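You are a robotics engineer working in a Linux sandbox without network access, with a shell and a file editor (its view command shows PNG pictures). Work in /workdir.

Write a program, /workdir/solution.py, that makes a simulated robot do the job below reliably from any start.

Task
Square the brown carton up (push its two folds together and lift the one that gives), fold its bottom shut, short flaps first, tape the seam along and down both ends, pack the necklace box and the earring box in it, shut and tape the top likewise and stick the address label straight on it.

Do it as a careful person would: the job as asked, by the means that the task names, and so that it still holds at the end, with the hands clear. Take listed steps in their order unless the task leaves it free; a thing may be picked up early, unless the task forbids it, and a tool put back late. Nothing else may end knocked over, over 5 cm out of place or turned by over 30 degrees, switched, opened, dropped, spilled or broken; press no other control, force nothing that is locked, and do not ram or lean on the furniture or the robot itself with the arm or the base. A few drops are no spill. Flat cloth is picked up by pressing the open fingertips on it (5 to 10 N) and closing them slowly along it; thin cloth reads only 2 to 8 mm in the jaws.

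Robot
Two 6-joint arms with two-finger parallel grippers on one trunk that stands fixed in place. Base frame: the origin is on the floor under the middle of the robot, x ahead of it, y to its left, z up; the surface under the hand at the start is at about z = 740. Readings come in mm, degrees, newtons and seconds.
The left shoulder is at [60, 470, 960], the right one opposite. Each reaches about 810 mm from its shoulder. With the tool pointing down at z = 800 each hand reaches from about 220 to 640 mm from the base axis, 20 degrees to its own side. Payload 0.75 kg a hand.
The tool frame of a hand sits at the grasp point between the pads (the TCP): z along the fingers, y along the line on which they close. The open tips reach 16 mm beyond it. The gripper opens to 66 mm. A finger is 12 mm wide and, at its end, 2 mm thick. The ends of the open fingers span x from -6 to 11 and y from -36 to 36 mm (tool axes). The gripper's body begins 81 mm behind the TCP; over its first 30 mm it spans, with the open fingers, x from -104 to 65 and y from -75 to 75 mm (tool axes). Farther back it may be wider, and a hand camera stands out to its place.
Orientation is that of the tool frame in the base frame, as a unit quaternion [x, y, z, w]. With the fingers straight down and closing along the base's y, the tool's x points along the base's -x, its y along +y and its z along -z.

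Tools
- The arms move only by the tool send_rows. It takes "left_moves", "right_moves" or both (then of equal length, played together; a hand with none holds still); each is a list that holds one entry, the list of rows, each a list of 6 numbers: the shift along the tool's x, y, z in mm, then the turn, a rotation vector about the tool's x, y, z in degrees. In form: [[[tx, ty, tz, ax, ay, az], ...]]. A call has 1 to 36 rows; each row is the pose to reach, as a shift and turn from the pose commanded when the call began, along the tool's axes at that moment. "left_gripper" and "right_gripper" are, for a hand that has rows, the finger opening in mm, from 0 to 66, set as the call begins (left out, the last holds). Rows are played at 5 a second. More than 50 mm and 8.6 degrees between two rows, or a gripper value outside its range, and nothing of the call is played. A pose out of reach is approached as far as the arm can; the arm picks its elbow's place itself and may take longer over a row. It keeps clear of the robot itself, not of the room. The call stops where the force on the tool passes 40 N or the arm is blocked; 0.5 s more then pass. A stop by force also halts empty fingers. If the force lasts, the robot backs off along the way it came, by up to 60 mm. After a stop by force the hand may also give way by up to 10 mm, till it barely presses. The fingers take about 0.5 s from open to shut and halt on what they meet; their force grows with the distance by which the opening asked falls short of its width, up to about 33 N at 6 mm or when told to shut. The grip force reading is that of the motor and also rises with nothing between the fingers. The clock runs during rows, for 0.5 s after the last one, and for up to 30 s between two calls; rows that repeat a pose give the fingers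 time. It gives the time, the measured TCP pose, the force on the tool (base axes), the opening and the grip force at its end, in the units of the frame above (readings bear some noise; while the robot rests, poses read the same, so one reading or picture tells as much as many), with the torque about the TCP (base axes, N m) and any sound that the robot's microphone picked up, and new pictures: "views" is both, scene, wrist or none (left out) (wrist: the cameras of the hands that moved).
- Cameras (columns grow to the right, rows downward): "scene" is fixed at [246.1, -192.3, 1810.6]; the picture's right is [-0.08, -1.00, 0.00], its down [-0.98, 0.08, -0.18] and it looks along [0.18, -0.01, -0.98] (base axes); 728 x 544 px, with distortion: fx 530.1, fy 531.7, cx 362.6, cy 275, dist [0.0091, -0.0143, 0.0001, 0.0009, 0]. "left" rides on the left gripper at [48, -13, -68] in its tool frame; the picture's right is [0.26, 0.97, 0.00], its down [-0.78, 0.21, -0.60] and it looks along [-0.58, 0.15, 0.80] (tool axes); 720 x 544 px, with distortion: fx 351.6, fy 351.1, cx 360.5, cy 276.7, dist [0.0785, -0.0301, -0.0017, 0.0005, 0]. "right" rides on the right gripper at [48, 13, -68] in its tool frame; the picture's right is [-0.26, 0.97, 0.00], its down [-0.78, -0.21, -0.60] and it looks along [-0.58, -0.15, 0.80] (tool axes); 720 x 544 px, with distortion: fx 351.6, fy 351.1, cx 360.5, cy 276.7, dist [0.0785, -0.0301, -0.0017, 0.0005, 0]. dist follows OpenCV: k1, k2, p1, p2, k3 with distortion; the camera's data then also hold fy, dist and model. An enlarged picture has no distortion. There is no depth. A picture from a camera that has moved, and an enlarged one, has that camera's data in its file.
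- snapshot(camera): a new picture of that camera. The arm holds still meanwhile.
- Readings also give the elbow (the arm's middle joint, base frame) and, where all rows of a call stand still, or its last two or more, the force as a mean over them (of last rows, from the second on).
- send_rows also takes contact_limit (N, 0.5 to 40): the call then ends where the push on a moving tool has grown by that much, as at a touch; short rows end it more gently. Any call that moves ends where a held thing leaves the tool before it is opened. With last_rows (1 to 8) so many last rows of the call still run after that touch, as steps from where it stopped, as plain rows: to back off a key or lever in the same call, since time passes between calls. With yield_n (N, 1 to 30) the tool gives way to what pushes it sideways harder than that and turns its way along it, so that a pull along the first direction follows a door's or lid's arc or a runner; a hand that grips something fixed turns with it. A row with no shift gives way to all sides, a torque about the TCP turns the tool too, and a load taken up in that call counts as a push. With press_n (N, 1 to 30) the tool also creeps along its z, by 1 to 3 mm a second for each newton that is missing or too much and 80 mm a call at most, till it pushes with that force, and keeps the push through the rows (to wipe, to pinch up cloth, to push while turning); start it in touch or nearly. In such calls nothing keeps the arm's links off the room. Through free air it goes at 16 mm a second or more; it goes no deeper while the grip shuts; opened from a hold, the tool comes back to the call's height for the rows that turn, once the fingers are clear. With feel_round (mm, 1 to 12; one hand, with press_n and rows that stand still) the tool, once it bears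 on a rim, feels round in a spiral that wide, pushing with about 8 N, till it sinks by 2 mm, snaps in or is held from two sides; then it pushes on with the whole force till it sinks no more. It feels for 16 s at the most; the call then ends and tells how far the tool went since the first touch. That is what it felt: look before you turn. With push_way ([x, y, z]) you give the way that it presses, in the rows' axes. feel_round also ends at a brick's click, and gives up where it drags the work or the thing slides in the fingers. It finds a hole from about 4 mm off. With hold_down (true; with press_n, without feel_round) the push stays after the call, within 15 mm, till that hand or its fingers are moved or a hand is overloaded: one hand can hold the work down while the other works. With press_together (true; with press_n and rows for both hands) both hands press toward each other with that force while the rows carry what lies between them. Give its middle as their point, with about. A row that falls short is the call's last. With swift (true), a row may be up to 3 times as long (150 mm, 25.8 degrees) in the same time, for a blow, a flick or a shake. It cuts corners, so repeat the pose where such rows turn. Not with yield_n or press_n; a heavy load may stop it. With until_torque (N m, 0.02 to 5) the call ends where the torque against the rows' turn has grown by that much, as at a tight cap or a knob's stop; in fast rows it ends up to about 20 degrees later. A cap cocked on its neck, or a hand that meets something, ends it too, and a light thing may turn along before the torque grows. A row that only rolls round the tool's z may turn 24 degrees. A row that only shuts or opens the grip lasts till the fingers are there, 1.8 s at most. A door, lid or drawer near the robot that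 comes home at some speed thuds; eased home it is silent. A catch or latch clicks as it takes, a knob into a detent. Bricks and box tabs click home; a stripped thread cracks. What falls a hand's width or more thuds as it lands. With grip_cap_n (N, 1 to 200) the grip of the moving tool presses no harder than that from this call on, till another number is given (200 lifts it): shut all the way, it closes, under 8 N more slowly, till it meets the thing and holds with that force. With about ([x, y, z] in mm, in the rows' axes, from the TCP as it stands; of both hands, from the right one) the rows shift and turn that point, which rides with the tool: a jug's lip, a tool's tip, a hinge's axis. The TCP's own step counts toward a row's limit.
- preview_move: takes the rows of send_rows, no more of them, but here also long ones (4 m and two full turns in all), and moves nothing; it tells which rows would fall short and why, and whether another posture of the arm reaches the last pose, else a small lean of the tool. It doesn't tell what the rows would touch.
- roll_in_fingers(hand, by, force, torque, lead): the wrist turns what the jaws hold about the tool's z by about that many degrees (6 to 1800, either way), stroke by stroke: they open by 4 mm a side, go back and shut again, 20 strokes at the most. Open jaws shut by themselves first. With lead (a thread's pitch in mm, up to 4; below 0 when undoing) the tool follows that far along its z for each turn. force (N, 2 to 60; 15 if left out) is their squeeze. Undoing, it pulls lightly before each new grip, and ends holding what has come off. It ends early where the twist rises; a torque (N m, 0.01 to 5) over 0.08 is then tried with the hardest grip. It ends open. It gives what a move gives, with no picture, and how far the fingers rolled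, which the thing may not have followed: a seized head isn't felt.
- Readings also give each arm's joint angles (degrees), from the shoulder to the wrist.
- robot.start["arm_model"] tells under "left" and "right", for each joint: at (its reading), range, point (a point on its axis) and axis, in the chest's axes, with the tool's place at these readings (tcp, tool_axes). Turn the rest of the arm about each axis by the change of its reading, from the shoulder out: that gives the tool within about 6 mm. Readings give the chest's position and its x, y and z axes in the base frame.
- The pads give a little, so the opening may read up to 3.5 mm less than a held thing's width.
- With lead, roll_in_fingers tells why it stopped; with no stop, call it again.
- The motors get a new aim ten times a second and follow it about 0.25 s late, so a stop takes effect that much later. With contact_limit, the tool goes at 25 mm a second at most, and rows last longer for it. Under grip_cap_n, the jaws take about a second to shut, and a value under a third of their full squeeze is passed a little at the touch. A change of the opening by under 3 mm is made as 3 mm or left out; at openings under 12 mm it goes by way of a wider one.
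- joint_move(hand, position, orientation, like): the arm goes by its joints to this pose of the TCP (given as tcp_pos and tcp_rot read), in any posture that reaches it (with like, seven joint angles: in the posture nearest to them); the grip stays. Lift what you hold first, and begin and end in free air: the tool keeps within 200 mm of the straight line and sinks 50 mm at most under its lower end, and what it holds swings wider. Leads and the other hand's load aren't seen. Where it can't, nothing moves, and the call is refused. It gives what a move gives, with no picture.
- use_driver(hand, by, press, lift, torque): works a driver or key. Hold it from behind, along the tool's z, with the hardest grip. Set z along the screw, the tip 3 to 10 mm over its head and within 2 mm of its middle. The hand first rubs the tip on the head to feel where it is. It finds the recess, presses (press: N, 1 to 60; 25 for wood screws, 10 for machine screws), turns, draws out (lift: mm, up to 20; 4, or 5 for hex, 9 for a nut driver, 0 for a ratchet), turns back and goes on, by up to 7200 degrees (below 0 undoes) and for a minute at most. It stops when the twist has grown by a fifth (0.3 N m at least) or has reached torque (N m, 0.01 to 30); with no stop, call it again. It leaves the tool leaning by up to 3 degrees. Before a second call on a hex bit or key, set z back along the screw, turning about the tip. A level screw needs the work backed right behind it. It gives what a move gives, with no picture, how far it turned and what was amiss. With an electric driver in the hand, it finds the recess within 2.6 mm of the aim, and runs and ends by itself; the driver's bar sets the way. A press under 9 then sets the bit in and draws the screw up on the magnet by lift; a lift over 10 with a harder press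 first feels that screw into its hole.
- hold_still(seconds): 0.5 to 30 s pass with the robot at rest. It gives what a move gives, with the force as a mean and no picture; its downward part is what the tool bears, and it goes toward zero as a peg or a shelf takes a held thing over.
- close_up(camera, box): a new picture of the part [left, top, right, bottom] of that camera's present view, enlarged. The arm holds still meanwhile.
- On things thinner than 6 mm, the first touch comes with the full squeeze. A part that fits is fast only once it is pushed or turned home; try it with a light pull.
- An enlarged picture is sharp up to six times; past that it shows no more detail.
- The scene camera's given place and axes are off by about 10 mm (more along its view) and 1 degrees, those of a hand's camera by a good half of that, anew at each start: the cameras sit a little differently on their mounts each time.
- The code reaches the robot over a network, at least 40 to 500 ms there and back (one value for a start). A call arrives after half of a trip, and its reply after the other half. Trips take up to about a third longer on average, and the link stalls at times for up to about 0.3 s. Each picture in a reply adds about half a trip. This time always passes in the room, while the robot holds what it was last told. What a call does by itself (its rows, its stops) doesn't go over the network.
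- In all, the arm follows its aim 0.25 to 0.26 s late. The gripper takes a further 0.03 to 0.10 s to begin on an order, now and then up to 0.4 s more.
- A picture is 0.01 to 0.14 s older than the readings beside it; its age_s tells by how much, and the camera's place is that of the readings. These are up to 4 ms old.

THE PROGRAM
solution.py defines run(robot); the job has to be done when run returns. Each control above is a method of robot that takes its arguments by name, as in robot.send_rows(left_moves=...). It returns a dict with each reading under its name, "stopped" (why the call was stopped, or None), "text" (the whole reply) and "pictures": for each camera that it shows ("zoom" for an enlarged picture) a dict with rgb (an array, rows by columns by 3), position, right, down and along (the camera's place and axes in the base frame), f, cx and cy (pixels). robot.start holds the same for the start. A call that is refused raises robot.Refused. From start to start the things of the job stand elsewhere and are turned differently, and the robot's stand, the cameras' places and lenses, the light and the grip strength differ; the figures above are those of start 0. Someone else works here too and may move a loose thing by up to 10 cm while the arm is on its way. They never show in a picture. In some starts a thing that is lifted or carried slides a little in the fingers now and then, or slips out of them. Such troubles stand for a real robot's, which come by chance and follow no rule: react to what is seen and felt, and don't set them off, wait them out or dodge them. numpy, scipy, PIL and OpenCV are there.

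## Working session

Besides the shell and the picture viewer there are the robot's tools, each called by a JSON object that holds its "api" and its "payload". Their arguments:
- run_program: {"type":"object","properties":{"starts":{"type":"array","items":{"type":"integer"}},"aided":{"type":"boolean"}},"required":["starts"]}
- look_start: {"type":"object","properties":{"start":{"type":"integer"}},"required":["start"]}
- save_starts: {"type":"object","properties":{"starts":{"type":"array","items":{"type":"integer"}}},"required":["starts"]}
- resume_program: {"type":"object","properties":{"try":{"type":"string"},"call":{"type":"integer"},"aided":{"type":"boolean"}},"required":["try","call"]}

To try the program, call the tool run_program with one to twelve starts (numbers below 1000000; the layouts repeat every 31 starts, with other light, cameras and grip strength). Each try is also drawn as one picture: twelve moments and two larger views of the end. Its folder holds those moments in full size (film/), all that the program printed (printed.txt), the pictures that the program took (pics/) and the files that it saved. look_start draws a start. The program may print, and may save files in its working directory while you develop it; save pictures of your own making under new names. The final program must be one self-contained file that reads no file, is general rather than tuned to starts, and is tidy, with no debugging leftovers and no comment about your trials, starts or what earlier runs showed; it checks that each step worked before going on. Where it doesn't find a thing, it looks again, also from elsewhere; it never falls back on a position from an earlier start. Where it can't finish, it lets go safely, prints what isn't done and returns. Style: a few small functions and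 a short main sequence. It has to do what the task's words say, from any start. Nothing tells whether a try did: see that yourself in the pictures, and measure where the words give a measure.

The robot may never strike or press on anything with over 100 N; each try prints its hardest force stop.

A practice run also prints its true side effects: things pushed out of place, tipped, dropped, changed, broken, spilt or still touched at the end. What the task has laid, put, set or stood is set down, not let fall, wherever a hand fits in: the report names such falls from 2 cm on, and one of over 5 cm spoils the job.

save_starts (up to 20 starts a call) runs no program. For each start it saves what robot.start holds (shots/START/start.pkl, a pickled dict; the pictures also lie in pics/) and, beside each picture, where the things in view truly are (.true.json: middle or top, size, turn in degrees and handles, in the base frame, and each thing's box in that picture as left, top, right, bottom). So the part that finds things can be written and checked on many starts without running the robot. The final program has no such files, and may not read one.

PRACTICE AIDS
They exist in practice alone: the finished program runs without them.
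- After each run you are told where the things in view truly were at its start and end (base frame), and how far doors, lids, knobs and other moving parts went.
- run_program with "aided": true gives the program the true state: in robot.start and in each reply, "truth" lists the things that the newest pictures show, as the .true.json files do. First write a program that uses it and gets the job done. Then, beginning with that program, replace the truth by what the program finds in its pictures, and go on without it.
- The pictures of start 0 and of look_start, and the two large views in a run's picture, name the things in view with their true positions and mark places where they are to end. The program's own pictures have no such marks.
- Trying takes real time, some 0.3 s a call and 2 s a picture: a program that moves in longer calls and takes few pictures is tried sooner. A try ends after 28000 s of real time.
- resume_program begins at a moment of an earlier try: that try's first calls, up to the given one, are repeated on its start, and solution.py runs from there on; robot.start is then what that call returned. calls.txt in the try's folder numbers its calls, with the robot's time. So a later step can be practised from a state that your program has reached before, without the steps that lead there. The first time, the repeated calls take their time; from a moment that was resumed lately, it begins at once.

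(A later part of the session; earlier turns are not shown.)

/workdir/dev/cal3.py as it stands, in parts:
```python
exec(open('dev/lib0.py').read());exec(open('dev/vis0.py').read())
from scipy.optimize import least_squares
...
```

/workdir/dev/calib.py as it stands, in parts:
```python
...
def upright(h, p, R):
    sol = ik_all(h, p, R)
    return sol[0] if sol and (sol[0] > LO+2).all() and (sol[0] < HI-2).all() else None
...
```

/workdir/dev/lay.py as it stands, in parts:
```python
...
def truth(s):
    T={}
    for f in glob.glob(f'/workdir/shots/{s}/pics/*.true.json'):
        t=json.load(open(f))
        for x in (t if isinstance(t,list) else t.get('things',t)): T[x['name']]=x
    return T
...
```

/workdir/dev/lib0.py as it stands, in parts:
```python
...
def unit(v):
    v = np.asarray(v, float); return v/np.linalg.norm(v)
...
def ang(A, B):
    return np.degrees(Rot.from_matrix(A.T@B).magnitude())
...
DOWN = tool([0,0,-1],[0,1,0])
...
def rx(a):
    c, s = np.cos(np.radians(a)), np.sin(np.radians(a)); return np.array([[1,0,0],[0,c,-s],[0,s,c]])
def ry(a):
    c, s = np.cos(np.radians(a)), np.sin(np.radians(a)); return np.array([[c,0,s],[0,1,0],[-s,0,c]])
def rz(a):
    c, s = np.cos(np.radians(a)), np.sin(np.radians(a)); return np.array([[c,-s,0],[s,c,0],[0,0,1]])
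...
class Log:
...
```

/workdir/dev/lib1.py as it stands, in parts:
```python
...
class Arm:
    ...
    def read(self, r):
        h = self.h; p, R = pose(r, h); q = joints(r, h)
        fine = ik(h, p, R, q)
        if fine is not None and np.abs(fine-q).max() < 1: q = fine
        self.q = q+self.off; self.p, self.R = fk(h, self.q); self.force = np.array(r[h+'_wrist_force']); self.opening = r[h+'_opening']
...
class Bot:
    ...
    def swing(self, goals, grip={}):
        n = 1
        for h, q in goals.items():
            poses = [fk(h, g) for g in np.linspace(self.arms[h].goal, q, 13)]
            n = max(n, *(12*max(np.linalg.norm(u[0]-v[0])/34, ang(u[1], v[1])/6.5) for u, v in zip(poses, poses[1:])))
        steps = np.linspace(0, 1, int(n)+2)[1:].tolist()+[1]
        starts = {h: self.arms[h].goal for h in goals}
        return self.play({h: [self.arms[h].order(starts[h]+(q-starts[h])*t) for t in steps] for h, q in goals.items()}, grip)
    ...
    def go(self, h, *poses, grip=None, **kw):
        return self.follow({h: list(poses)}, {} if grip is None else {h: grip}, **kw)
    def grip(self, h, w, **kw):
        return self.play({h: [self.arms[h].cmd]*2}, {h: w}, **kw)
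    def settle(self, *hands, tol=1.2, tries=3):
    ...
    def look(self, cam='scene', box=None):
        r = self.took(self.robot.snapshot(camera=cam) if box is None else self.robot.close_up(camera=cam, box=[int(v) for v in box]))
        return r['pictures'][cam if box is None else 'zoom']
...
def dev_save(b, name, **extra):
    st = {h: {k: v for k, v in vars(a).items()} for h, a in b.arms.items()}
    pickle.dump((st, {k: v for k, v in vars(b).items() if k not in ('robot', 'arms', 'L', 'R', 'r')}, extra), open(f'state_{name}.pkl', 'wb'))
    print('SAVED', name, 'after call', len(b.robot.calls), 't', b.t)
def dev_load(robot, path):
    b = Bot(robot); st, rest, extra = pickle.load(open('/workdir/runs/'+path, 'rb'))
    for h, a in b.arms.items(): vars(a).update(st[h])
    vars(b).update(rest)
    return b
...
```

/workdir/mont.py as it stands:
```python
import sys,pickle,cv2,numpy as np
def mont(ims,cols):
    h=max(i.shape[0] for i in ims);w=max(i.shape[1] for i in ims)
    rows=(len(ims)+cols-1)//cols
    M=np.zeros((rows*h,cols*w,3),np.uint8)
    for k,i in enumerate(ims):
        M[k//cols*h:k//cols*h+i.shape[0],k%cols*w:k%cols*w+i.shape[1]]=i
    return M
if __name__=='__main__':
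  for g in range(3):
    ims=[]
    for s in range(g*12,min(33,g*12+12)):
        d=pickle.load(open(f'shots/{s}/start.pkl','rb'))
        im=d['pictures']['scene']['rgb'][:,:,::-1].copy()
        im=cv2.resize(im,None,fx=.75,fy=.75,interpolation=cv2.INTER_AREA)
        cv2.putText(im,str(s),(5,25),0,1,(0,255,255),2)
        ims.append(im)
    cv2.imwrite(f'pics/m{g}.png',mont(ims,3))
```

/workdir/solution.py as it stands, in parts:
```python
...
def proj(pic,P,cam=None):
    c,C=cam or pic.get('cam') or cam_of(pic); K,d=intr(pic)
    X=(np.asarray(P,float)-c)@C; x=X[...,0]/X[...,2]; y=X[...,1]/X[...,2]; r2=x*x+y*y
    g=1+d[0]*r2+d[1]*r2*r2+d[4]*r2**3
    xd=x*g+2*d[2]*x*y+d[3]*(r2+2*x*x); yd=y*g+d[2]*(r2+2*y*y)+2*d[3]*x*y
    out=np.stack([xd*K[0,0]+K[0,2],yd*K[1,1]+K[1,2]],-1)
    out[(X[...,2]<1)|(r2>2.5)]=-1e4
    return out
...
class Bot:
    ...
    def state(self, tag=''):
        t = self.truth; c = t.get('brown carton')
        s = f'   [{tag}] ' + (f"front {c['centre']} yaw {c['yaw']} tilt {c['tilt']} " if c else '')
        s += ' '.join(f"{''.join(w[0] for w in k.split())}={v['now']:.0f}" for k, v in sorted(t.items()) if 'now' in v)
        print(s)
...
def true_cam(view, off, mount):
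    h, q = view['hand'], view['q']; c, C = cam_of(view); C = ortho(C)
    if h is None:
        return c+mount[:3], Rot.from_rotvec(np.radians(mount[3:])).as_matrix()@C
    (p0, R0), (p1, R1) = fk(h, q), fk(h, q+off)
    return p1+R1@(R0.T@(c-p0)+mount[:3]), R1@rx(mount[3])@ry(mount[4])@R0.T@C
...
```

View /workdir/pics/a.png

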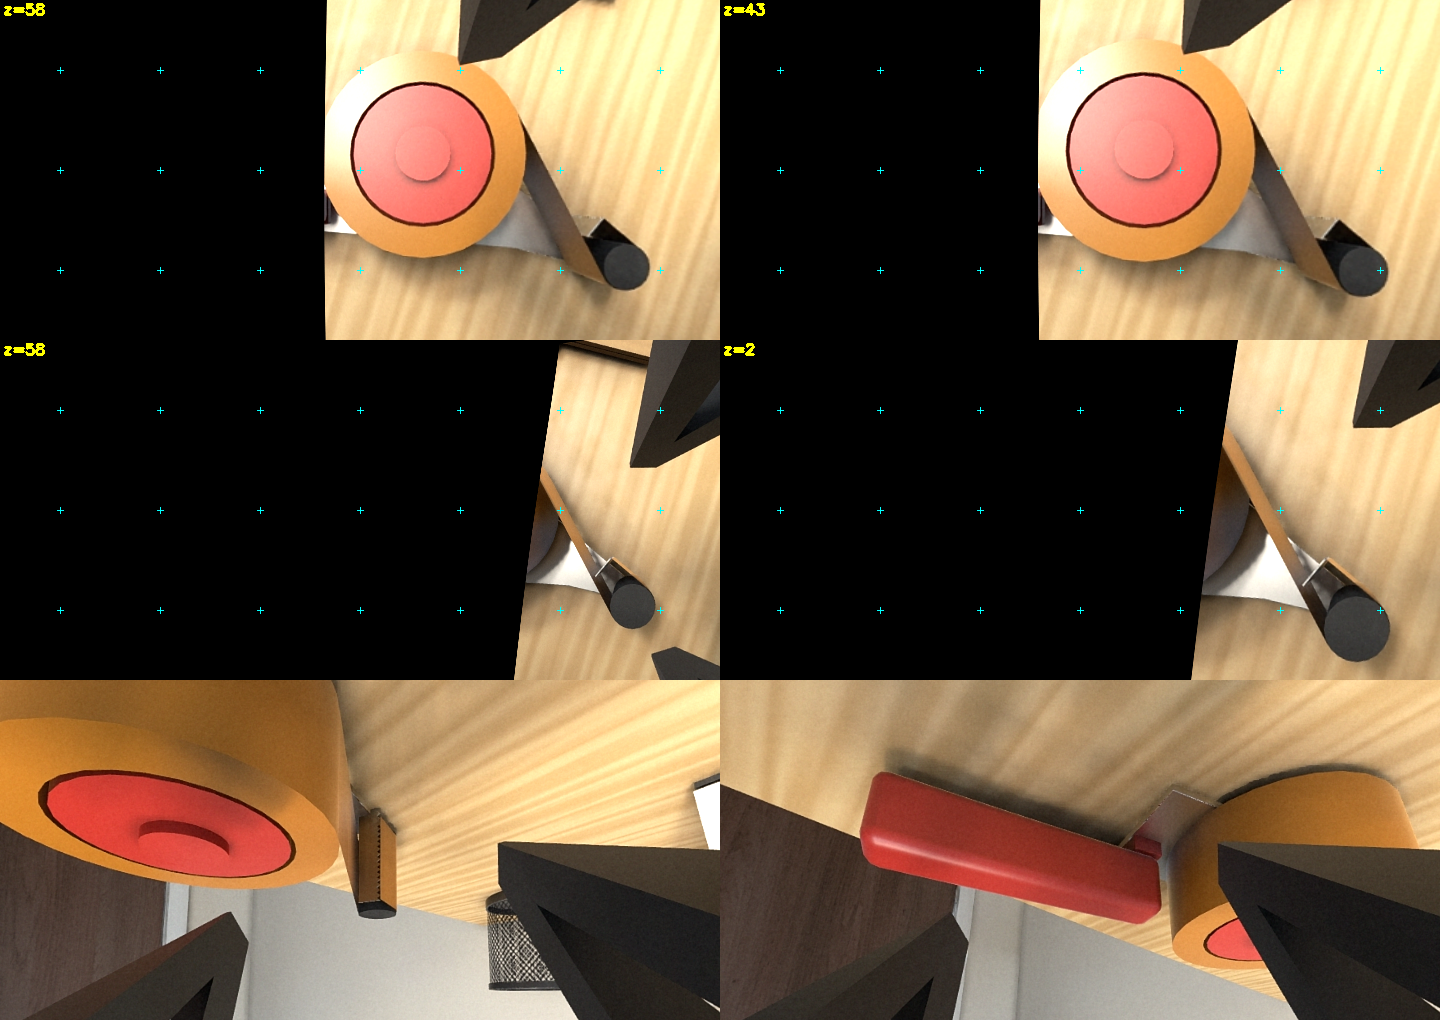

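```bash
cd /workdir
cat > dev/e11.py <<'E'
def over(yaw): return rz(yaw)@DOWN
def gun_now(b):
    b.look(); t=b.truth['red tape gun']; a=b.R
    c=np.array(t['centre']); h=np.array(t['handles'][0])
    print('  gun',c,h,t['yaw'],t['tilt'],'in tool: centre',a.R.T@(c-a.p),'handle',a.R.T@(h-a.p),'F',a.force.round(),'e',a.p-a.aim[0],round(ang(a.R,a.aim[1]),1),a.opening)
def run(robot):
    robot=Log(robot); b=dev_load(robot,'010_start7/state_cal.pkl')
    G=lambda x,y,z:np.array([424,-465,740.])+rz(16)@[x,y,z]
    def at(i,lam):
        v=ry(i)@[-238,0,29]; R=rz(16)@ry(-lam)@DOWN
        return G(148+v[0],-18,v[2])-R@[4,0,8],R
    p,R=at(0,0)
    b.swing({'right':upright('right',p+100*Z,R)},{'right':66}); b.go('right',(p,R)); b.settle('right'); b.grip('right',0); b.grip('right',0); gun_now(b)
    for i,lam in ((15,20),(30,55),(42,80),(52,80),(62,80)):
        b.go('right',at(i,lam),speed=12,turn=4); gun_now(b)
    p,R=at(62,80); b.go('right',(p+50*Z,R),speed=10); gun_now(b)
    R2=rz(16)@ry(-50)@DOWN; b.go('right',(p+110*Z,R2),speed=10,turn=3); gun_now(b)
    dev_save(b,'hang')
E
./mk e11
```

```text
(no output)
```

{"api": "resume_program", "payload": {"try": "010_start7", "call": 32, "aided": true}}

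```text
start 7: the program ran to its end; ended at 134 s after 21 calls; force stops 0; side effects: tape gun is still touched; picture: runs/023_start7/film.png
truly, at the start (base frame, mm): brown carton middle [415.0, -60.0, 742.0], turned -89.0 degrees; necklace box middle [366.0, 119.0, 755.0], turned -120.0 degrees; brown carton inside top [371.0, -61.0, 818.0], turned -89.0 degrees; earring box middle [341.0, 282.0, 757.0], turned -69.0 degrees; address label middle [501.0, 226.0, 815.0], turned -122.0 degrees; label feeder middle [533.0, 206.0, 777.0], turned -122.0 degrees; brown carton left bottom flap middle [330.0, -32.0, 748.0], turned to 0.0 degrees (shut 90.0, open 0.0); brown carton front bottom flap middle [327.0, -62.0, 742.0], turned to 0.0 degrees (shut 90.0, open 0.0); brown carton left wall middle [415.0, -30.0, 748.0], turned to 2.0 degrees (shut 90.0, open 0.0); brown carton back bottom flap middle [330.0, -212.0, 751.0], turned to 0.0 degrees (shut 90.0, open 0.0); brown carton back wall middle [419.0, -210.0, 751.0], turned to 178.0 degrees (shut 90.0, open 0.0); brown carton left top flap middle [500.0, -28.0, 748.0], turned to 0.0 degrees (shut 90.0, open 0.0); brown carton front top flap middle [504.0, -58.0, 742.0], turned to 0.0 degrees (shut 90.0, open 0.0); brown carton back top flap middle [508.0, -208.0, 751.0], turned to 0.0 degrees (shut 90.0, open 0.0); duster middle [336.0, 502.0, 760.0], its own corners [[322.0, 521.0, 741.0], [285.0, 430.0, 746.0], [390.0, 440.0, 741.0], [392.0, 612.0, 741.0]], 18% lying open
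truly, at the end (base frame, mm): necklace box middle [366.0, 119.0, 755.0], turned -120.0 degrees; brown carton inside top [371.0, -61.0, 818.0], turned -89.0 degrees; earring box middle [341.0, 282.0, 757.0], turned -69.0 degrees; address label middle [501.0, 226.0, 815.0], turned -122.0 degrees; red tape gun middle [485.0, -445.0, 976.0], turned -32.0 degrees; duster middle [336.0, 502.0, 760.0], its own corners [[322.0, 521.0, 741.0], [285.0, 430.0, 746.0], [390.0, 440.0, 741.0], [392.0, 612.0, 741.0]], 18% lying open; silver dip jar middle [385.0, 650.0, 770.0], turned -90.0 degrees; wax pot middle [225.0, 655.0, 765.0], turned -90.0 degrees; polish bottle middle [395.0, 740.0, 781.0], turned -90.0 degrees; brown carton back top flap middle [508.0, -208.0, 751.0], turned to 0.0 degrees (shut 90.0, open 0.0); brown carton back wall middle [419.0, -210.0, 751.0], turned to 178.0 degrees (shut 90.0, open 0.0); pen pot middle [795.0, -480.0, 789.0], turned 110.0 degrees; brown carton back bottom flap middle [330.0, -212.0, 751.0], turned to 0.0 degrees (shut 90.0, open 0.0); care kit leaflet middle [614.0, 685.0, 873.0], turned -90.0 degrees
truly, parts that move: brown carton left bottom flap turns from 90 (shut) to 0 (open) degrees: 0 at the start, 0 to 0 on the way, 0 at the end; brown carton front bottom flap turns from 90 (shut) to 0 (open) degrees: 0 at the start, 0 to 0 on the way, 0 at the end; brown carton left wall turns from 90 (shut) to 0 (open) degrees: 2 at the start, 2 to 2 on the way, 2 at the end; brown carton back bottom flap turns from 90 (shut) to 0 (open) degrees: 0 at the start, 0 to 0 on the way, 0 at the end; brown carton back wall turns from 90 (shut) to 0 (open) degrees: 178 at the start, 178 to 178 on the way, 178 at the end; brown carton left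 top flap turns from 90 (shut) to 0 (open) degrees: 0 at the start, 0 to 0 on the way, 0 at the end; brown carton front top flap turns from 90 (shut) to 0 (open) degrees: 0 at the start, 0 to 0 on the way, 0 at the end; brown carton back top flap turns from 90 (shut) to 0 (open) degrees: 0 at the start, 0 to 0 on the way, 0 at the end
  gun [ 425. -464.  769.] [ 340. -507.  770.] 16.0 0 in tool: centre [-87.1  18.7   8.6] handle [6.6 1.5 7.9] F [-3.  2. -1.] e [ 0.5 -0.5  0.8] 0.5 21.9
  gun [ 435. -457.  804.] [ 353. -500.  828.] 17.0 15 in tool: centre [-73.2  20.   58.2] handle [4.9 2.7 5.8] F [11. -2. -8.] e [-2.   0.7 -3.4] 1.3 22.1
  gun [ 458. -449.  838.] [ 385. -489.  885.] 16.0 30 in tool: centre [-10.8  21.1  99.3] handle [-0.9  3.7  5.8] F [2. 1. 4.] e [-1.9  1.5 -4.3] 1.3 21.9
  gun [ 480. -443.  859.] [ 418. -478.  922.] 16.0 42 in tool: centre [44.5 20.5 89.2] handle [-3.8  4.5  8.9] F [-8.  2.  5.] e [-2.8  1.9 -6.1] 1.3 21.9
  gun [ 501. -437.  872.] [ 450. -468.  945.] 15.0 52 in tool: centre [56.6 20.1 80.5] handle [-3.7  4.5  9.8] F [ -2.  -2. -17.] e [-4.   2.3 -7.4] 1.3 21.9
  gun [ 529. -430.  884.] [ 487. -459.  964.] 15.0 59 in tool: centre [64.1 20.6 72.7] handle [-4.7  4.   9.5] F [-6.  0. -6.] e [-3.3  1.5 -7.8] 1.4 21.9
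  gun [ 529. -430.  931.] [ 488. -458. 1012.] 14.0 60 in tool: centre [65.6 20.3 72. ] handle [-4.3  4.3  9.7] F [ -0.  -1. -16.] e [-2.3  2.2 -9.4] 1.5 21.9
  gun [ 485. -445.  976.] [ 488. -460. 1070.] -32.0 89 in tool: centre [65.7 20.5 70.2] handle [-4.5  5.1  7.7] F [-11.   2.  -9.] e [-0.5 -0.1 -7.4] 0.9 21.9
SAVED hang after call 21 t 133.7
```

```bash
cd /workdir
cat > dev/e12.py <<'E'
def over(yaw): return rz(yaw)@DOWN
def gun_in_tool(b):
    t=b.truth['red tape gun']; a=b.R
    c=a.R.T@(np.array(t['centre'])-a.p); h=a.R.T@(np.array(t['handles'][0])-a.p)
    x=unit(c-h-18*Y); y=unit(Y-x*x[1]); return c,np.column_stack([x,y,np.cross(x,y)])
def run(robot):
    robot=Log(robot); b=dev_load(robot,'023_start7/state_hang.pkl')
    c,T=gun_in_tool(b); roller=c+T@[136,-48.5,0]; known=set(b.truth)
    def at(y,z,tilt=0,x=420):
        R=rx(tilt)@np.column_stack([-Z,Y,X])@T.T
        return np.array([x,y,z+12+7])-R@roller,R
    def rep(tag):
        b.look('left'); a=b.R; print(tag,'roller',(a.p+a.R@roller).round(),'F',a.force.round(),'e',(a.p-a.aim[0]).round(),[l for l in b.r['text'].split('\n') if 'sound' in l or 'hear' in l])
        c2,T2=gun_in_tool(b) if 'red tape gun' in b.truth else (c,T); print('    in-hand',c2.round(),T2[:,0]*100,[v for k,v in b.truth.items() if 'tape' in k and 'gun' not in k])
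    RL=rz(-75)@ry(-35)@DOWN; hold=lambda z:(np.array([385,15,z])-RL@[4,0,16],RL)
    b.swing({'left':upright('left',*hold(850))},{'left':66}); b.go('left',hold(760),hold(738))
    b.go('right',at(-300,830),at(-150,780)); rep('above')
    b.go('right',at(-150,745),speed=5); rep('down')
    b.go('right',at(-170,745),speed=5); rep('20')
    b.go('right',at(-240,745),speed=8); rep('90')
    dev_save(b,'taped')
    b.go('right',at(-250,790),speed=5); rep('up')
    b.go('right',at(-250,790,-30),speed=5,turn=3); rep('tilt')
    b.go('right',at(-280,840,-30),speed=5,turn=3); rep('pull')
    b.look()
E
./mk e12
```

```text
(no output)
```

{"api": "resume_program", "payload": {"try": "023_start7", "call": 53, "aided": true}}

```text
start 7: the program ran to its end; ended at 167 s after 17 calls; force stops 0; side effects: carton left bottom is still touched; tape gun is still touched; picture: runs/024_start7/film.png
truly, at the start (base frame, mm): brown carton middle [415.0, -60.0, 742.0], turned -89.0 degrees; necklace box middle [366.0, 119.0, 755.0], turned -120.0 degrees; brown carton inside top [371.0, -61.0, 818.0], turned -89.0 degrees; earring box middle [341.0, 282.0, 757.0], turned -69.0 degrees; address label middle [501.0, 226.0, 815.0], turned -122.0 degrees; label feeder middle [533.0, 206.0, 777.0], turned -122.0 degrees; brown carton left bottom flap middle [330.0, -32.0, 748.0], turned to 0.0 degrees (shut 90.0, open 0.0); brown carton front bottom flap middle [327.0, -62.0, 742.0], turned to 0.0 degrees (shut 90.0, open 0.0); brown carton left wall middle [415.0, -30.0, 748.0], turned to 2.0 degrees (shut 90.0, open 0.0); brown carton back bottom flap middle [330.0, -212.0, 751.0], turned to 0.0 degrees (shut 90.0, open 0.0); brown carton back wall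 middle [419.0, -210.0, 751.0], turned to 178.0 degrees (shut 90.0, open 0.0); brown carton left top flap middle [500.0, -28.0, 748.0], turned to 0.0 degrees (shut 90.0, open 0.0); brown carton front top flap middle [504.0, -58.0, 742.0], turned to 0.0 degrees (shut 90.0, open 0.0); brown carton back top flap middle [508.0, -208.0, 751.0], turned to 0.0 degrees (shut 90.0, open 0.0); duster middle [336.0, 502.0, 760.0], its own corners [[322.0, 521.0, 741.0], [285.0, 430.0, 746.0], [390.0, 440.0, 741.0], [392.0, 612.0, 741.0]], 18% lying open
truly, at the end (base frame, mm): brown carton middle [421.0, -68.0, 742.0], turned -89.0 degrees; necklace box middle [366.0, 119.0, 755.0], turned -120.0 degrees; brown carton inside top [376.0, -69.0, 818.0], turned -89.0 degrees; earring box middle [341.0, 282.0, 757.0], turned -69.0 degrees; address label middle [501.0, 226.0, 815.0], turned -122.0 degrees; brown carton left wall middle [420.0, -37.0, 748.0], turned to 2.0 degrees (shut 90.0, open 0.0); brown carton left bottom flap middle [335.0, -39.0, 748.0], turned to 0.3 degrees (shut 90.0, open 0.0); brown carton front bottom flap middle [332.0, -70.0, 742.0], turned to -0.0 degrees (shut 90.0, open 0.0); red tape gun middle [415.0, -171.0, 945.0], turned -94.0 degrees; brown carton left top flap middle [505.0, -35.0, 748.0], turned to 0.0 degrees (shut 90.0, open 0.0); brown carton front top flap middle [509.0, -65.0, 742.0], turned to 0.0 degrees (shut 90.0, open 0.0); brown carton back wall middle [424.0, -217.0, 751.0], turned to 178.0 degrees (shut 90.0, open 0.0); label feeder middle [533.0, 206.0, 777.0], turned -122.0 degrees; brown carton back bottom flap middle [336.0, -220.0, 751.0], turned to 0.0 degrees (shut 90.0, open 0.0); brown carton back top flap middle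 [513.0, -215.0, 751.0], turned to 0.0 degrees (shut 90.0, open 0.0); carton leaflet middle [731.0, -118.0, 873.0], turned -83.0 degrees
truly, parts that move: brown carton left bottom flap turns from 90 (shut) to 0 (open) degrees: 0 at the start, 0 to 0.3 on the way, 0.3 at the end; brown carton front bottom flap turns from 90 (shut) to 0 (open) degrees: 0 at the start, 0 to 0 on the way, -0 at the end; brown carton left wall turns from 90 (shut) to 0 (open) degrees: 2 at the start, 2 to 2 on the way, 2 at the end; brown carton back bottom flap turns from 90 (shut) to 0 (open) degrees: 0 at the start, 0 to 0 on the way, 0 at the end; brown carton back wall turns from 90 (shut) to 0 (open) degrees: 178 at the start, 178 to 178 on the way, 178 at the end; brown carton left top flap turns from 90 (shut) to 0 (open) degrees: 0 at the start, 0 to 0 on the way, 0 at the end; brown carton front top flap turns from 90 (shut) to 0 (open) degrees: 0 at the start, 0 to 0 on the way, 0 at the end; brown carton back top flap turns from 90 (shut) to 0 (open) degrees: 0 at the start, 0 to 0 on the way, 0 at the end
above roller [ 416. -154.  791.] F [ -6. -12.  -8.] e [-2. -0. -8.] []
    in-hand [67. 21. 71.] [74.1 -1.2 67.2] []
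down roller [ 423. -151.  772.] F [-1.  4. 12.] e [-0.  2.  7.] []
    in-hand [68. 19. 70.] [75.3 -2.4 65.7] []
20 roller [ 426. -170.  772.] F [6. 8. 5.] e [2. 1. 8.] []
    in-hand [68. 18. 70.] [75.5 -3.4 65.5] []
90 roller [ 426. -241.  772.] F [ 4. 10.  6.] e [1. 1. 7.] []
    in-hand [68. 19. 69.] [75.9 -3.1 65.1] []
SAVED taped after call 10 t 153.5
up roller [ 417. -255.  800.] F [  1.   1. -13.] e [ 0.  0. -9.] []
    in-hand [69. 20. 69.] [75.7 -2.8 65.2] []
tilt roller [ 416. -251.  802.] F [ -6. -15.  -5.] e [-1. -0. -7.] []
    in-hand [67. 19. 68.] [75.9 -2.2 65. ] []
pull roller [ 416. -281.  851.] F [ 8. 13. -6.] e [-1.  1. -9.] []
    in-hand [68. 19. 68.] [75.9 -1.7 65. ] []
```

```bash
cd /workdir && ./show 024 -8: 3 0.66
```

```text
8 pictures
```

View /workdir/pics/a.png

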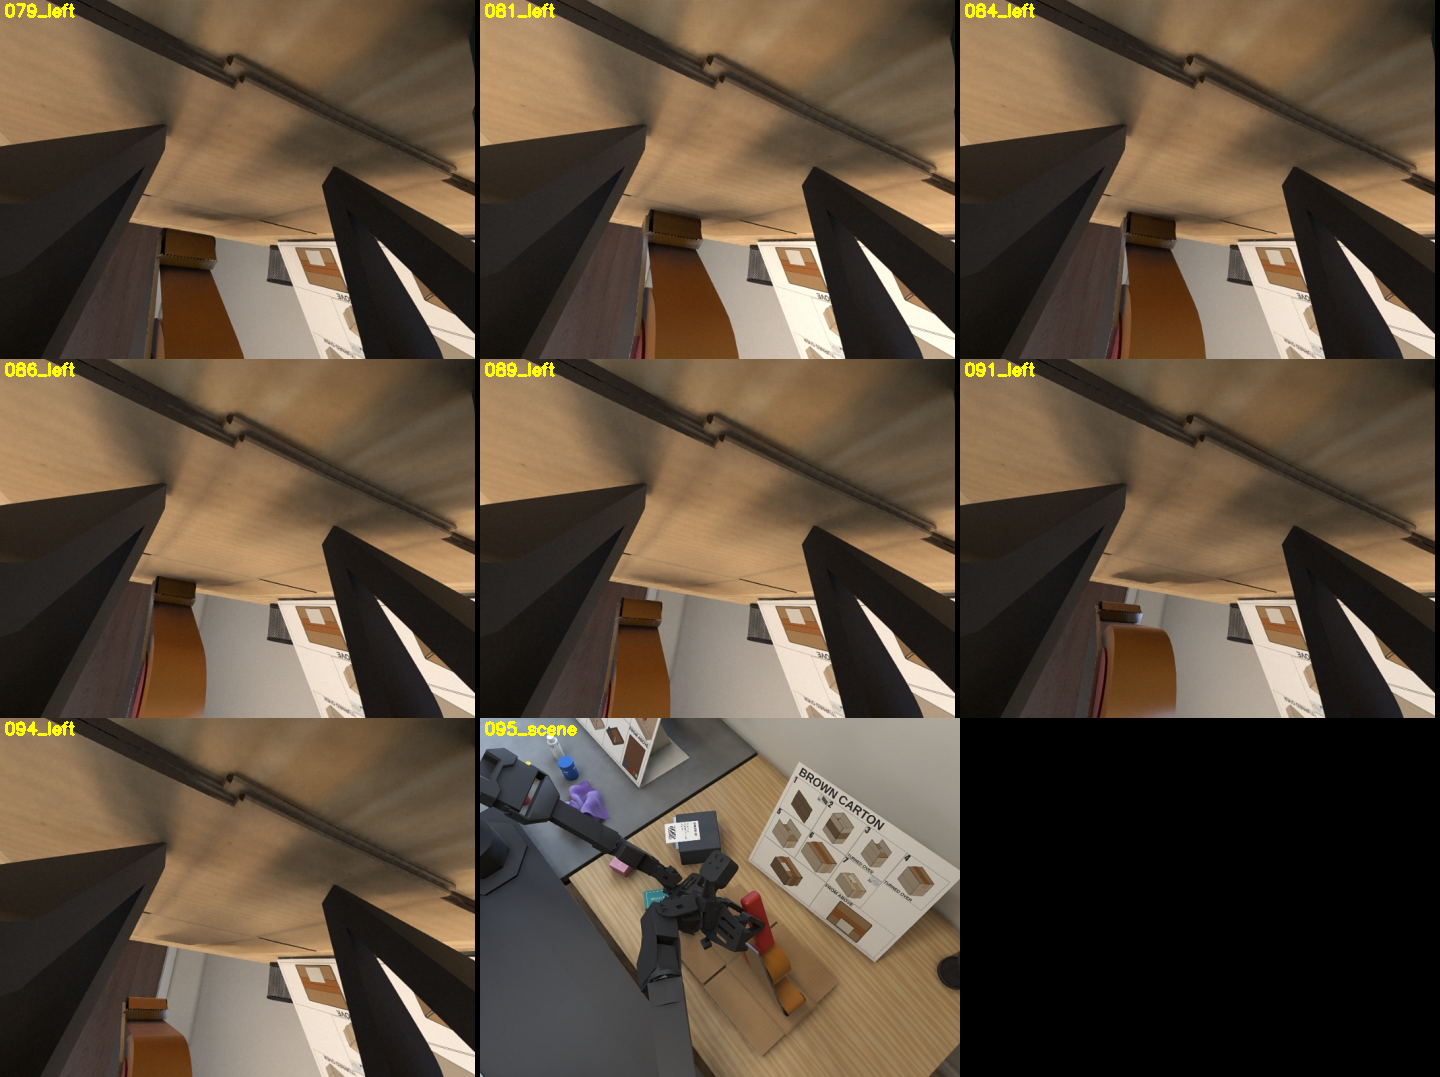

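```bash
cd /workdir && python3 - <<'E'
import cv2,sys,numpy as np
sys.path.insert(0,'.')
from mont import mont
ims=[]
for f in ('079','081','084','086'):
    im=cv2.imread(f'runs/024_start7/pics/{f}_left.png')[290:410,200:360]
    ims.append(cv2.convertScaleAbs(cv2.resize(im,None,fx=4,fy=4,interpolation=cv2.INTER_CUBIC)[::-1,::-1].copy(),alpha=1.6))
cv2.imwrite('pics/a.png',mont(ims,2))
E
```

```text
(no output)
```

View /workdir/pics/a.png

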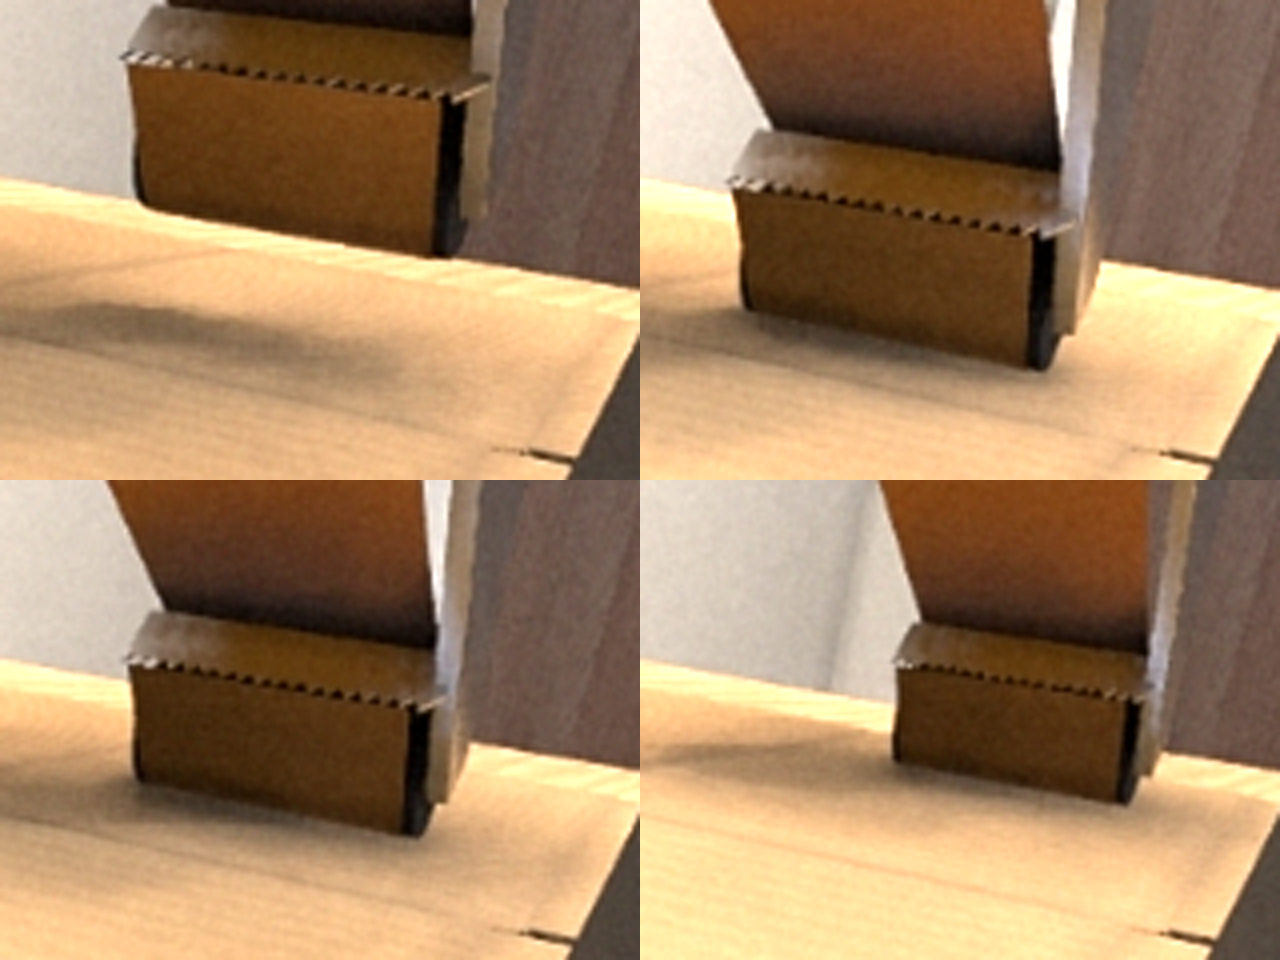

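```bash
cd /workdir && python3 - <<'E'
s=open('dev/e12.py').read()
i=s.index("    b.go('right',at(-300,830)")
s=s[:i]+'''    b.go('right',at(-300,830),at(-150,780,40)); rep('above')
    dev_save(b,'above')
    b.go('right',at(-150,745,40),speed=5); rep('down')
    b.go('right',at(-170,745,40),speed=5); rep('20')
    b.go('right',at(-240,745,40),speed=8); rep('90')
    dev_save(b,'taped')
    b.go('right',at(-250,790,40),speed=5); rep('up')
    b.look()
'''
s=s.replace("print(tag,'roller',(a.p+a.R@roller).round(),","c2,T2=gun_in_tool(b) if 'red tape gun' in b.truth else (c,T); print(tag,'roller',(a.p+a.R@(c2+T2@[136,-48.5,0])).round(1),")
open('dev/e12.py','w').write(s)
E
./mk e12
```

```text
(no output)
```

{"api": "resume_program", "payload": {"try": "023_start7", "call": 53, "aided": true}}

```text
start 7: the program ran to its end; ended at 157 s after 13 calls; force stops 0; side effects: carton left bottom is still touched; tape gun is still touched; picture: runs/025_start7/film.png
truly, at the start (base frame, mm): brown carton middle [415.0, -60.0, 742.0], turned -89.0 degrees; necklace box middle [366.0, 119.0, 755.0], turned -120.0 degrees; brown carton inside top [371.0, -61.0, 818.0], turned -89.0 degrees; earring box middle [341.0, 282.0, 757.0], turned -69.0 degrees; address label middle [501.0, 226.0, 815.0], turned -122.0 degrees; label feeder middle [533.0, 206.0, 777.0], turned -122.0 degrees; brown carton left bottom flap middle [330.0, -32.0, 748.0], turned to 0.0 degrees (shut 90.0, open 0.0); brown carton front bottom flap middle [327.0, -62.0, 742.0], turned to 0.0 degrees (shut 90.0, open 0.0); brown carton left wall middle [415.0, -30.0, 748.0], turned to 2.0 degrees (shut 90.0, open 0.0); brown carton back bottom flap middle [330.0, -212.0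, 751.0], turned to 0.0 degrees (shut 90.0, open 0.0); brown carton back wall middle [419.0, -210.0, 751.0], turned to 178.0 degrees (shut 90.0, open 0.0); brown carton left top flap middle [500.0, -28.0, 748.0], turned to 0.0 degrees (shut 90.0, open 0.0); brown carton front top flap middle [504.0, -58.0, 742.0], turned to 0.0 degrees (shut 90.0, open 0.0); brown carton back top flap middle [508.0, -208.0, 751.0], turned to 0.0 degrees (shut 90.0, open 0.0); duster middle [336.0, 502.0, 760.0], its own corners [[322.0, 521.0, 741.0], [285.0, 430.0, 746.0], [390.0, 440.0, 741.0], [392.0, 612.0, 741.0]], 18% lying open
truly, at the end (base frame, mm): brown carton middle [420.0, -67.0, 742.0], turned -89.0 degrees; necklace box middle [366.0, 119.0, 755.0], turned -120.0 degrees; brown carton inside top [375.0, -68.0, 818.0], turned -89.0 degrees; earring box middle [341.0, 282.0, 757.0], turned -69.0 degrees; address label middle [501.0, 226.0, 815.0], turned -122.0 degrees; brown carton left wall middle [419.0, -37.0, 748.0], turned to 2.0 degrees (shut 90.0, open 0.0); brown carton left bottom flap middle [334.0, -39.0, 748.0], turned to 0.3 degrees (shut 90.0, open 0.0); brown carton front bottom flap middle [331.0, -69.0, 742.0], turned to -0.0 degrees (shut 90.0, open 0.0); red tape gun middle [417.0, -301.0, 930.0], turned 91.0 degrees; brown carton left top flap middle [504.0, -35.0, 748.0], turned to 0.0 degrees (shut 90.0, open 0.0); brown carton front top flap middle [509.0, -65.0, 742.0], turned to 0.0 degrees (shut 90.0, open 0.0); brown carton back wall middle [424.0, -217.0, 751.0], turned to 178.0 degrees (shut 90.0, open 0.0); label feeder middle [533.0, 206.0, 777.0], turned -122.0 degrees; brown carton back bottom flap middle [335.0, -219.0, 751.0],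 turned to 0.0 degrees (shut 90.0, open 0.0); brown carton back top flap middle [513.0, -215.0, 751.0], turned to 0.0 degrees (shut 90.0, open 0.0); carton leaflet middle [731.0, -118.0, 873.0], turned -83.0 degrees
truly, parts that move: brown carton left bottom flap turns from 90 (shut) to 0 (open) degrees: 0 at the start, 0 to 0.3 on the way, 0.3 at the end; brown carton front bottom flap turns from 90 (shut) to 0 (open) degrees: 0 at the start, 0 to 0 on the way, -0 at the end; brown carton left wall turns from 90 (shut) to 0 (open) degrees: 2 at the start, 2 to 2 on the way, 2 at the end; brown carton back bottom flap turns from 90 (shut) to 0 (open) degrees: 0 at the start, 0 to 0 on the way, 0 at the end; brown carton back wall turns from 90 (shut) to 0 (open) degrees: 178 at the start, 178 to 178 on the way, 178 at the end; brown carton left top flap turns from 90 (shut) to 0 (open) degrees: 0 at the start, 0 to 0 on the way, 0 at the end; brown carton front top flap turns from 90 (shut) to 0 (open) degrees: 0 at the start, 0 to 0 on the way, 0 at the end; brown carton back top flap turns from 90 (shut) to 0 (open) degrees: 0 at the start, 0 to 0 on the way, 0 at the end
above roller [ 409.  -153.7  782.3] F [-0.  3.  2.] e [-1. -1. -7.] []
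    in-hand [73. 20. 71.] [75.8 -1.8 65.2] []
SAVED above after call 4 t 145.6
down roller [ 421.9 -141.6  768.7] F [ 0.  1. 10.] e [ 2. -1.  4.] []
    in-hand [69. 21. 72.] [74.6 -0.8 66.6] []
20 roller [ 420.7 -156.5  769.5] F [ 9.  6. -1.] e [0. 1. 3.] []
    in-hand [69. 22. 72.] [74.3  0.4 66.9] []
90 roller [ 418.4 -225.6  770. ] F [10.  3. -0.] e [-0.  1.  2.] []
    in-hand [69. 22. 72.] [74.9  0.9 66.3] []
SAVED taped after call 10 t 153.1
up roller [ 415.6 -254.7  793.3] F [  2.   2. -12.] e [-2. -1. -8.] []
    in-hand [68. 20. 73.] [74.5 -2.5 66.6] []
```

```bash
cd /workdir && ./show 025 -6: 3 0.66
```

```text
6 pictures
```

View /workdir/pics/a.png

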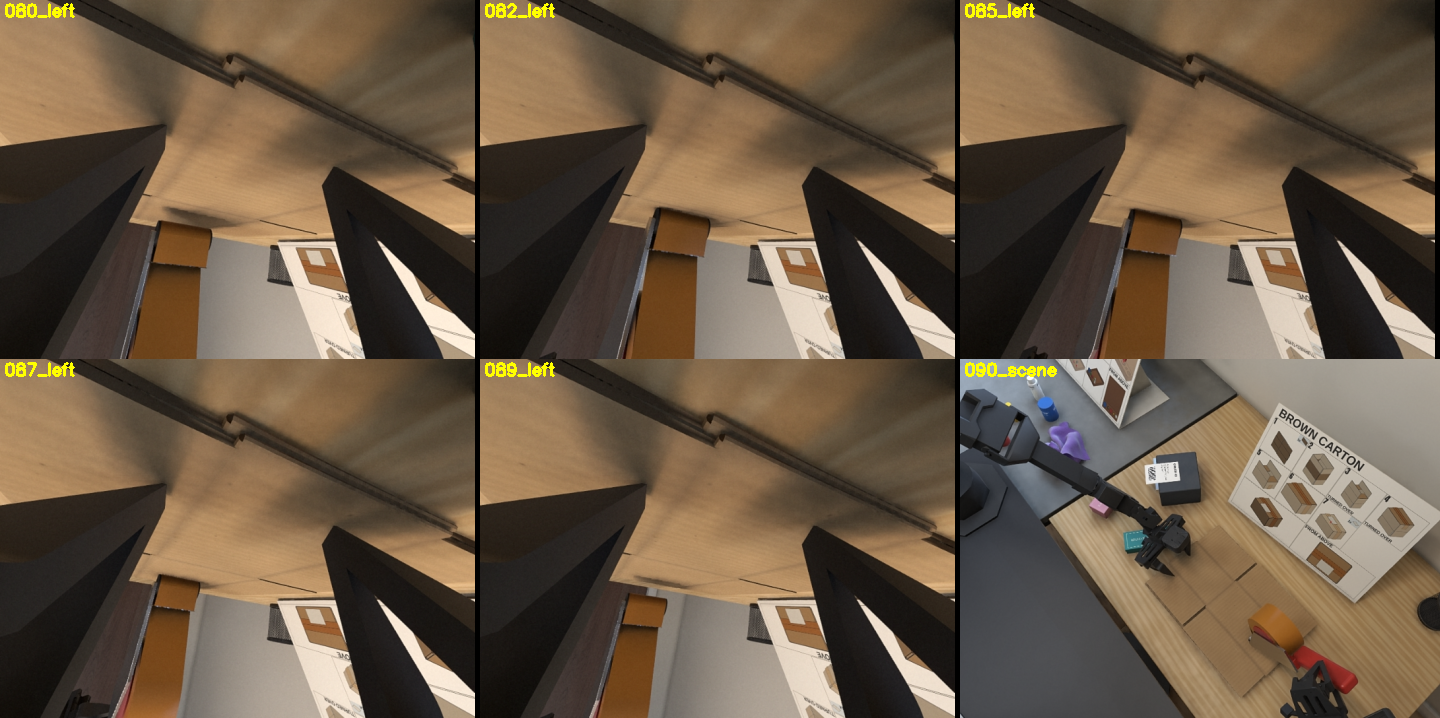

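```bash
cd /workdir && cat > dev/tools.py <<'E'
import sys,glob
sys.path.insert(0,'/workdir')
from mont import mont
def load_view(run,name,state):
    f=glob.glob(f'/workdir/runs/{run}*/pics/{name}*.png')[0]
    v=json.load(open(f[:-4]+'.json')); v['rgb']=cv2.imread(f)[...,::-1].copy()
    st,rest,_=pickle.load(open(glob.glob(f'/workdir/runs/{state[0]}*/state_{state[1]}.pkl')[0],'rb'))
    h=[k for k in ('left','right') if k in f.split('/')[-1]]; h=h[0] if h else None
    v['hand']=h; v['q']=h and st[h]['q']-st[h]['off']
    v['cam']=true_cam(v,st[h]['off'],st[h]['mount']) if h else true_cam(v,None,rest['scene_error'])
    return v,st,rest
def overlay(v,lines,box=None,S=4,gain=1.3):
    im=v['rgb'][...,::-1]; x0,y0,x1,y1=box or (0,0,im.shape[1],im.shape[0])
    im=cv2.convertScaleAbs(cv2.resize(im[y0:y1,x0:x1],None,fx=S,fy=S,interpolation=cv2.INTER_CUBIC),alpha=gain)
    for L in lines:
        uv=(proj(v,np.array(L,float))+.5-[x0,y0])*S
        if np.abs(uv).max()<2e4: cv2.polylines(im,[np.round(uv*8).astype(np.int32)],False,(255,255,0),1,cv2.LINE_AA,3)
    return im
E
cat > /tmp/t.py <<'E'
exec(open('/workdir/solution.py').read()); exec(open('/workdir/dev/tools.py').read())
ims=[]
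for run,name in (('024','086'),('025','087')):
    v,st,rest=load_view(run,name,(run,'taped'))
    a=st['right']; t=rest['truth']['red tape gun']; print(t)
    c=a['R'].T@(np.array(t['centre'])-a['p']); h=a['R'].T@(np.array(t['handles'][0])-a['p'])
    x=unit(c-h-18*Y); y=unit(Y-x*x[1]); T=a['R']@np.column_stack([x,y,np.cross(x,y)]); o=np.array(t['centre'])
    ph=np.linspace(0,2*np.pi,40); circ=lambda cx,cy,r,z:o+np.column_stack([cx+r*np.cos(ph),cy+r*np.sin(ph),z+0*ph])@T.T
    L=[circ(136,-48.5,12,z) for z in (-25,25)]+[circ(33.5,8.8,52.5,z) for z in (-23,25)]+[[o+T@[125,-24.5,z] for z in (-25,25)]]
    r=o+T@[136,-48.5,0]; L.append([[r[0]-40,r[1],752.5],[r[0]+40,r[1],752.5]])
    ims.append(overlay(v,L,(200,300,360,450),4))
cv2.imwrite('/workdir/pics/a.png',mont(ims,2))
E
python3 /tmp/t.py
```

```text
{'name': 'red tape gun', 'centre': [420.0, -193.0, 906.0], 'size': [307.0, 125.0, 58.0], 'yaw': -55.0, 'tilt': 90, 'foot_top_z': [752.0, 1060.0], 'handles': [[420.0, -210.0, 1000.0]]}
{'name': 'red tape gun', 'centre': [419.0, -284.0, 902.0], 'size': [307.0, 125.0, 58.0], 'yaw': 90.0, 'tilt': 90, 'foot_top_z': [747.0, 1056.0], 'handles': [[419.0, -361.0, 957.0]]}
```

View /workdir/pics/a.png

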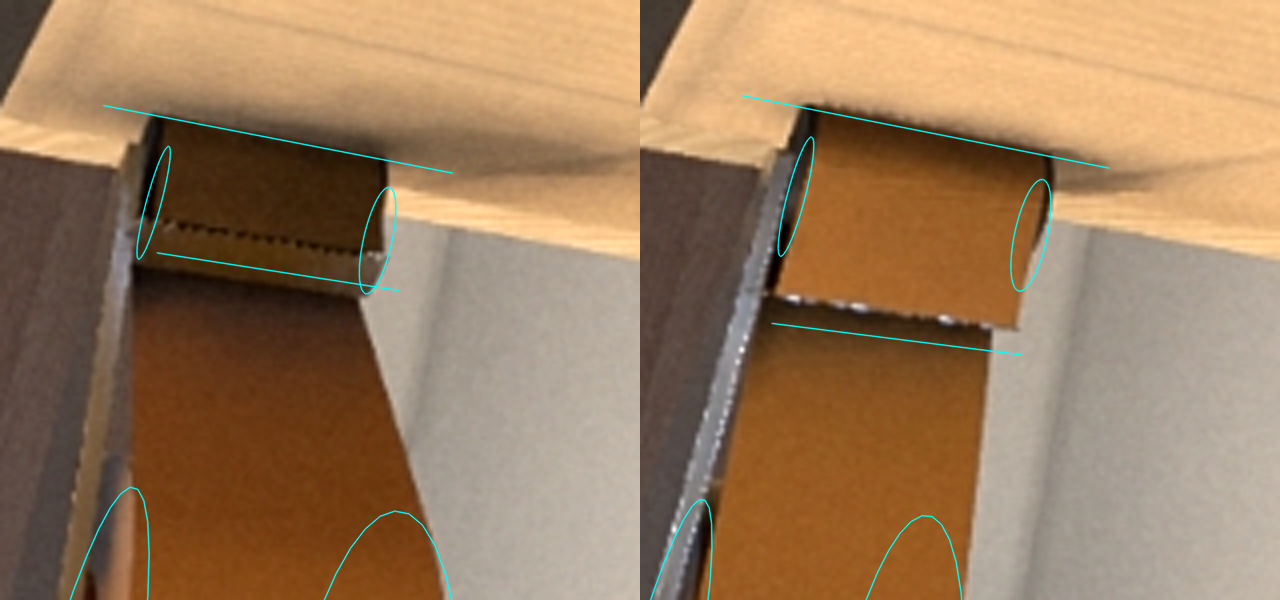

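```bash
cd /workdir && python3 - <<'E'
s=open('dev/lib0.py').read()
s=s.replace("""            return r
        return f""","""            extra={k: v for k, v in r.items() if not k.startswith(('left_', 'right_', 'chest')) and k not in ('t', 'text', 'pictures', 'truth', 'stopped')}
            if extra: print('  EXTRA', r.get('t'), name, str(extra)[:300])
            return r
        return f""")
open('dev/lib0.py','w').write(s)
s=open('dev/e12.py').read()
s=s.replace('136,-48.5','141.5,-48.5')
i=s.index("    RL=rz(-75)")
s=s[:i]+'''    RL=rz(-55)@ry(-35)@DOWN; hold=lambda z:(np.array([320,25,z])-RL@[4,0,16],RL)
    b.swing({'left':upright('left',*hold(850))},{'left':66}); b.go('left',hold(760),hold(742))
    b.go('right',at(-300,830),at(-240,780,25))
    def stroke(tag,y0,y1,tilt,z,x=420):
        b.go('right',at(y0,775,tilt,x)); b.go('right',at(y0,z,tilt,x),speed=5); b.grip('right',0); b.go('right',at(y1,z,tilt,x),speed=6); print(b.r['text'][-200:] if tag=='back' else ''); rep(tag); b.go('right',at(y1,775,tilt,x),speed=6)
    stroke('back',-240,-170,25,745)
    stroke('hard',-150,-220,25,733)
    stroke('tail',-200,-270,-33,745)
    stroke('leftwall',-60,-130,25,742,440)
    stroke('flap',-150,-220,25,744,505)
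    b.look()
'''
open('dev/e12.py','w').write(s)
E
./mk e12
```

```text
(no output)
```

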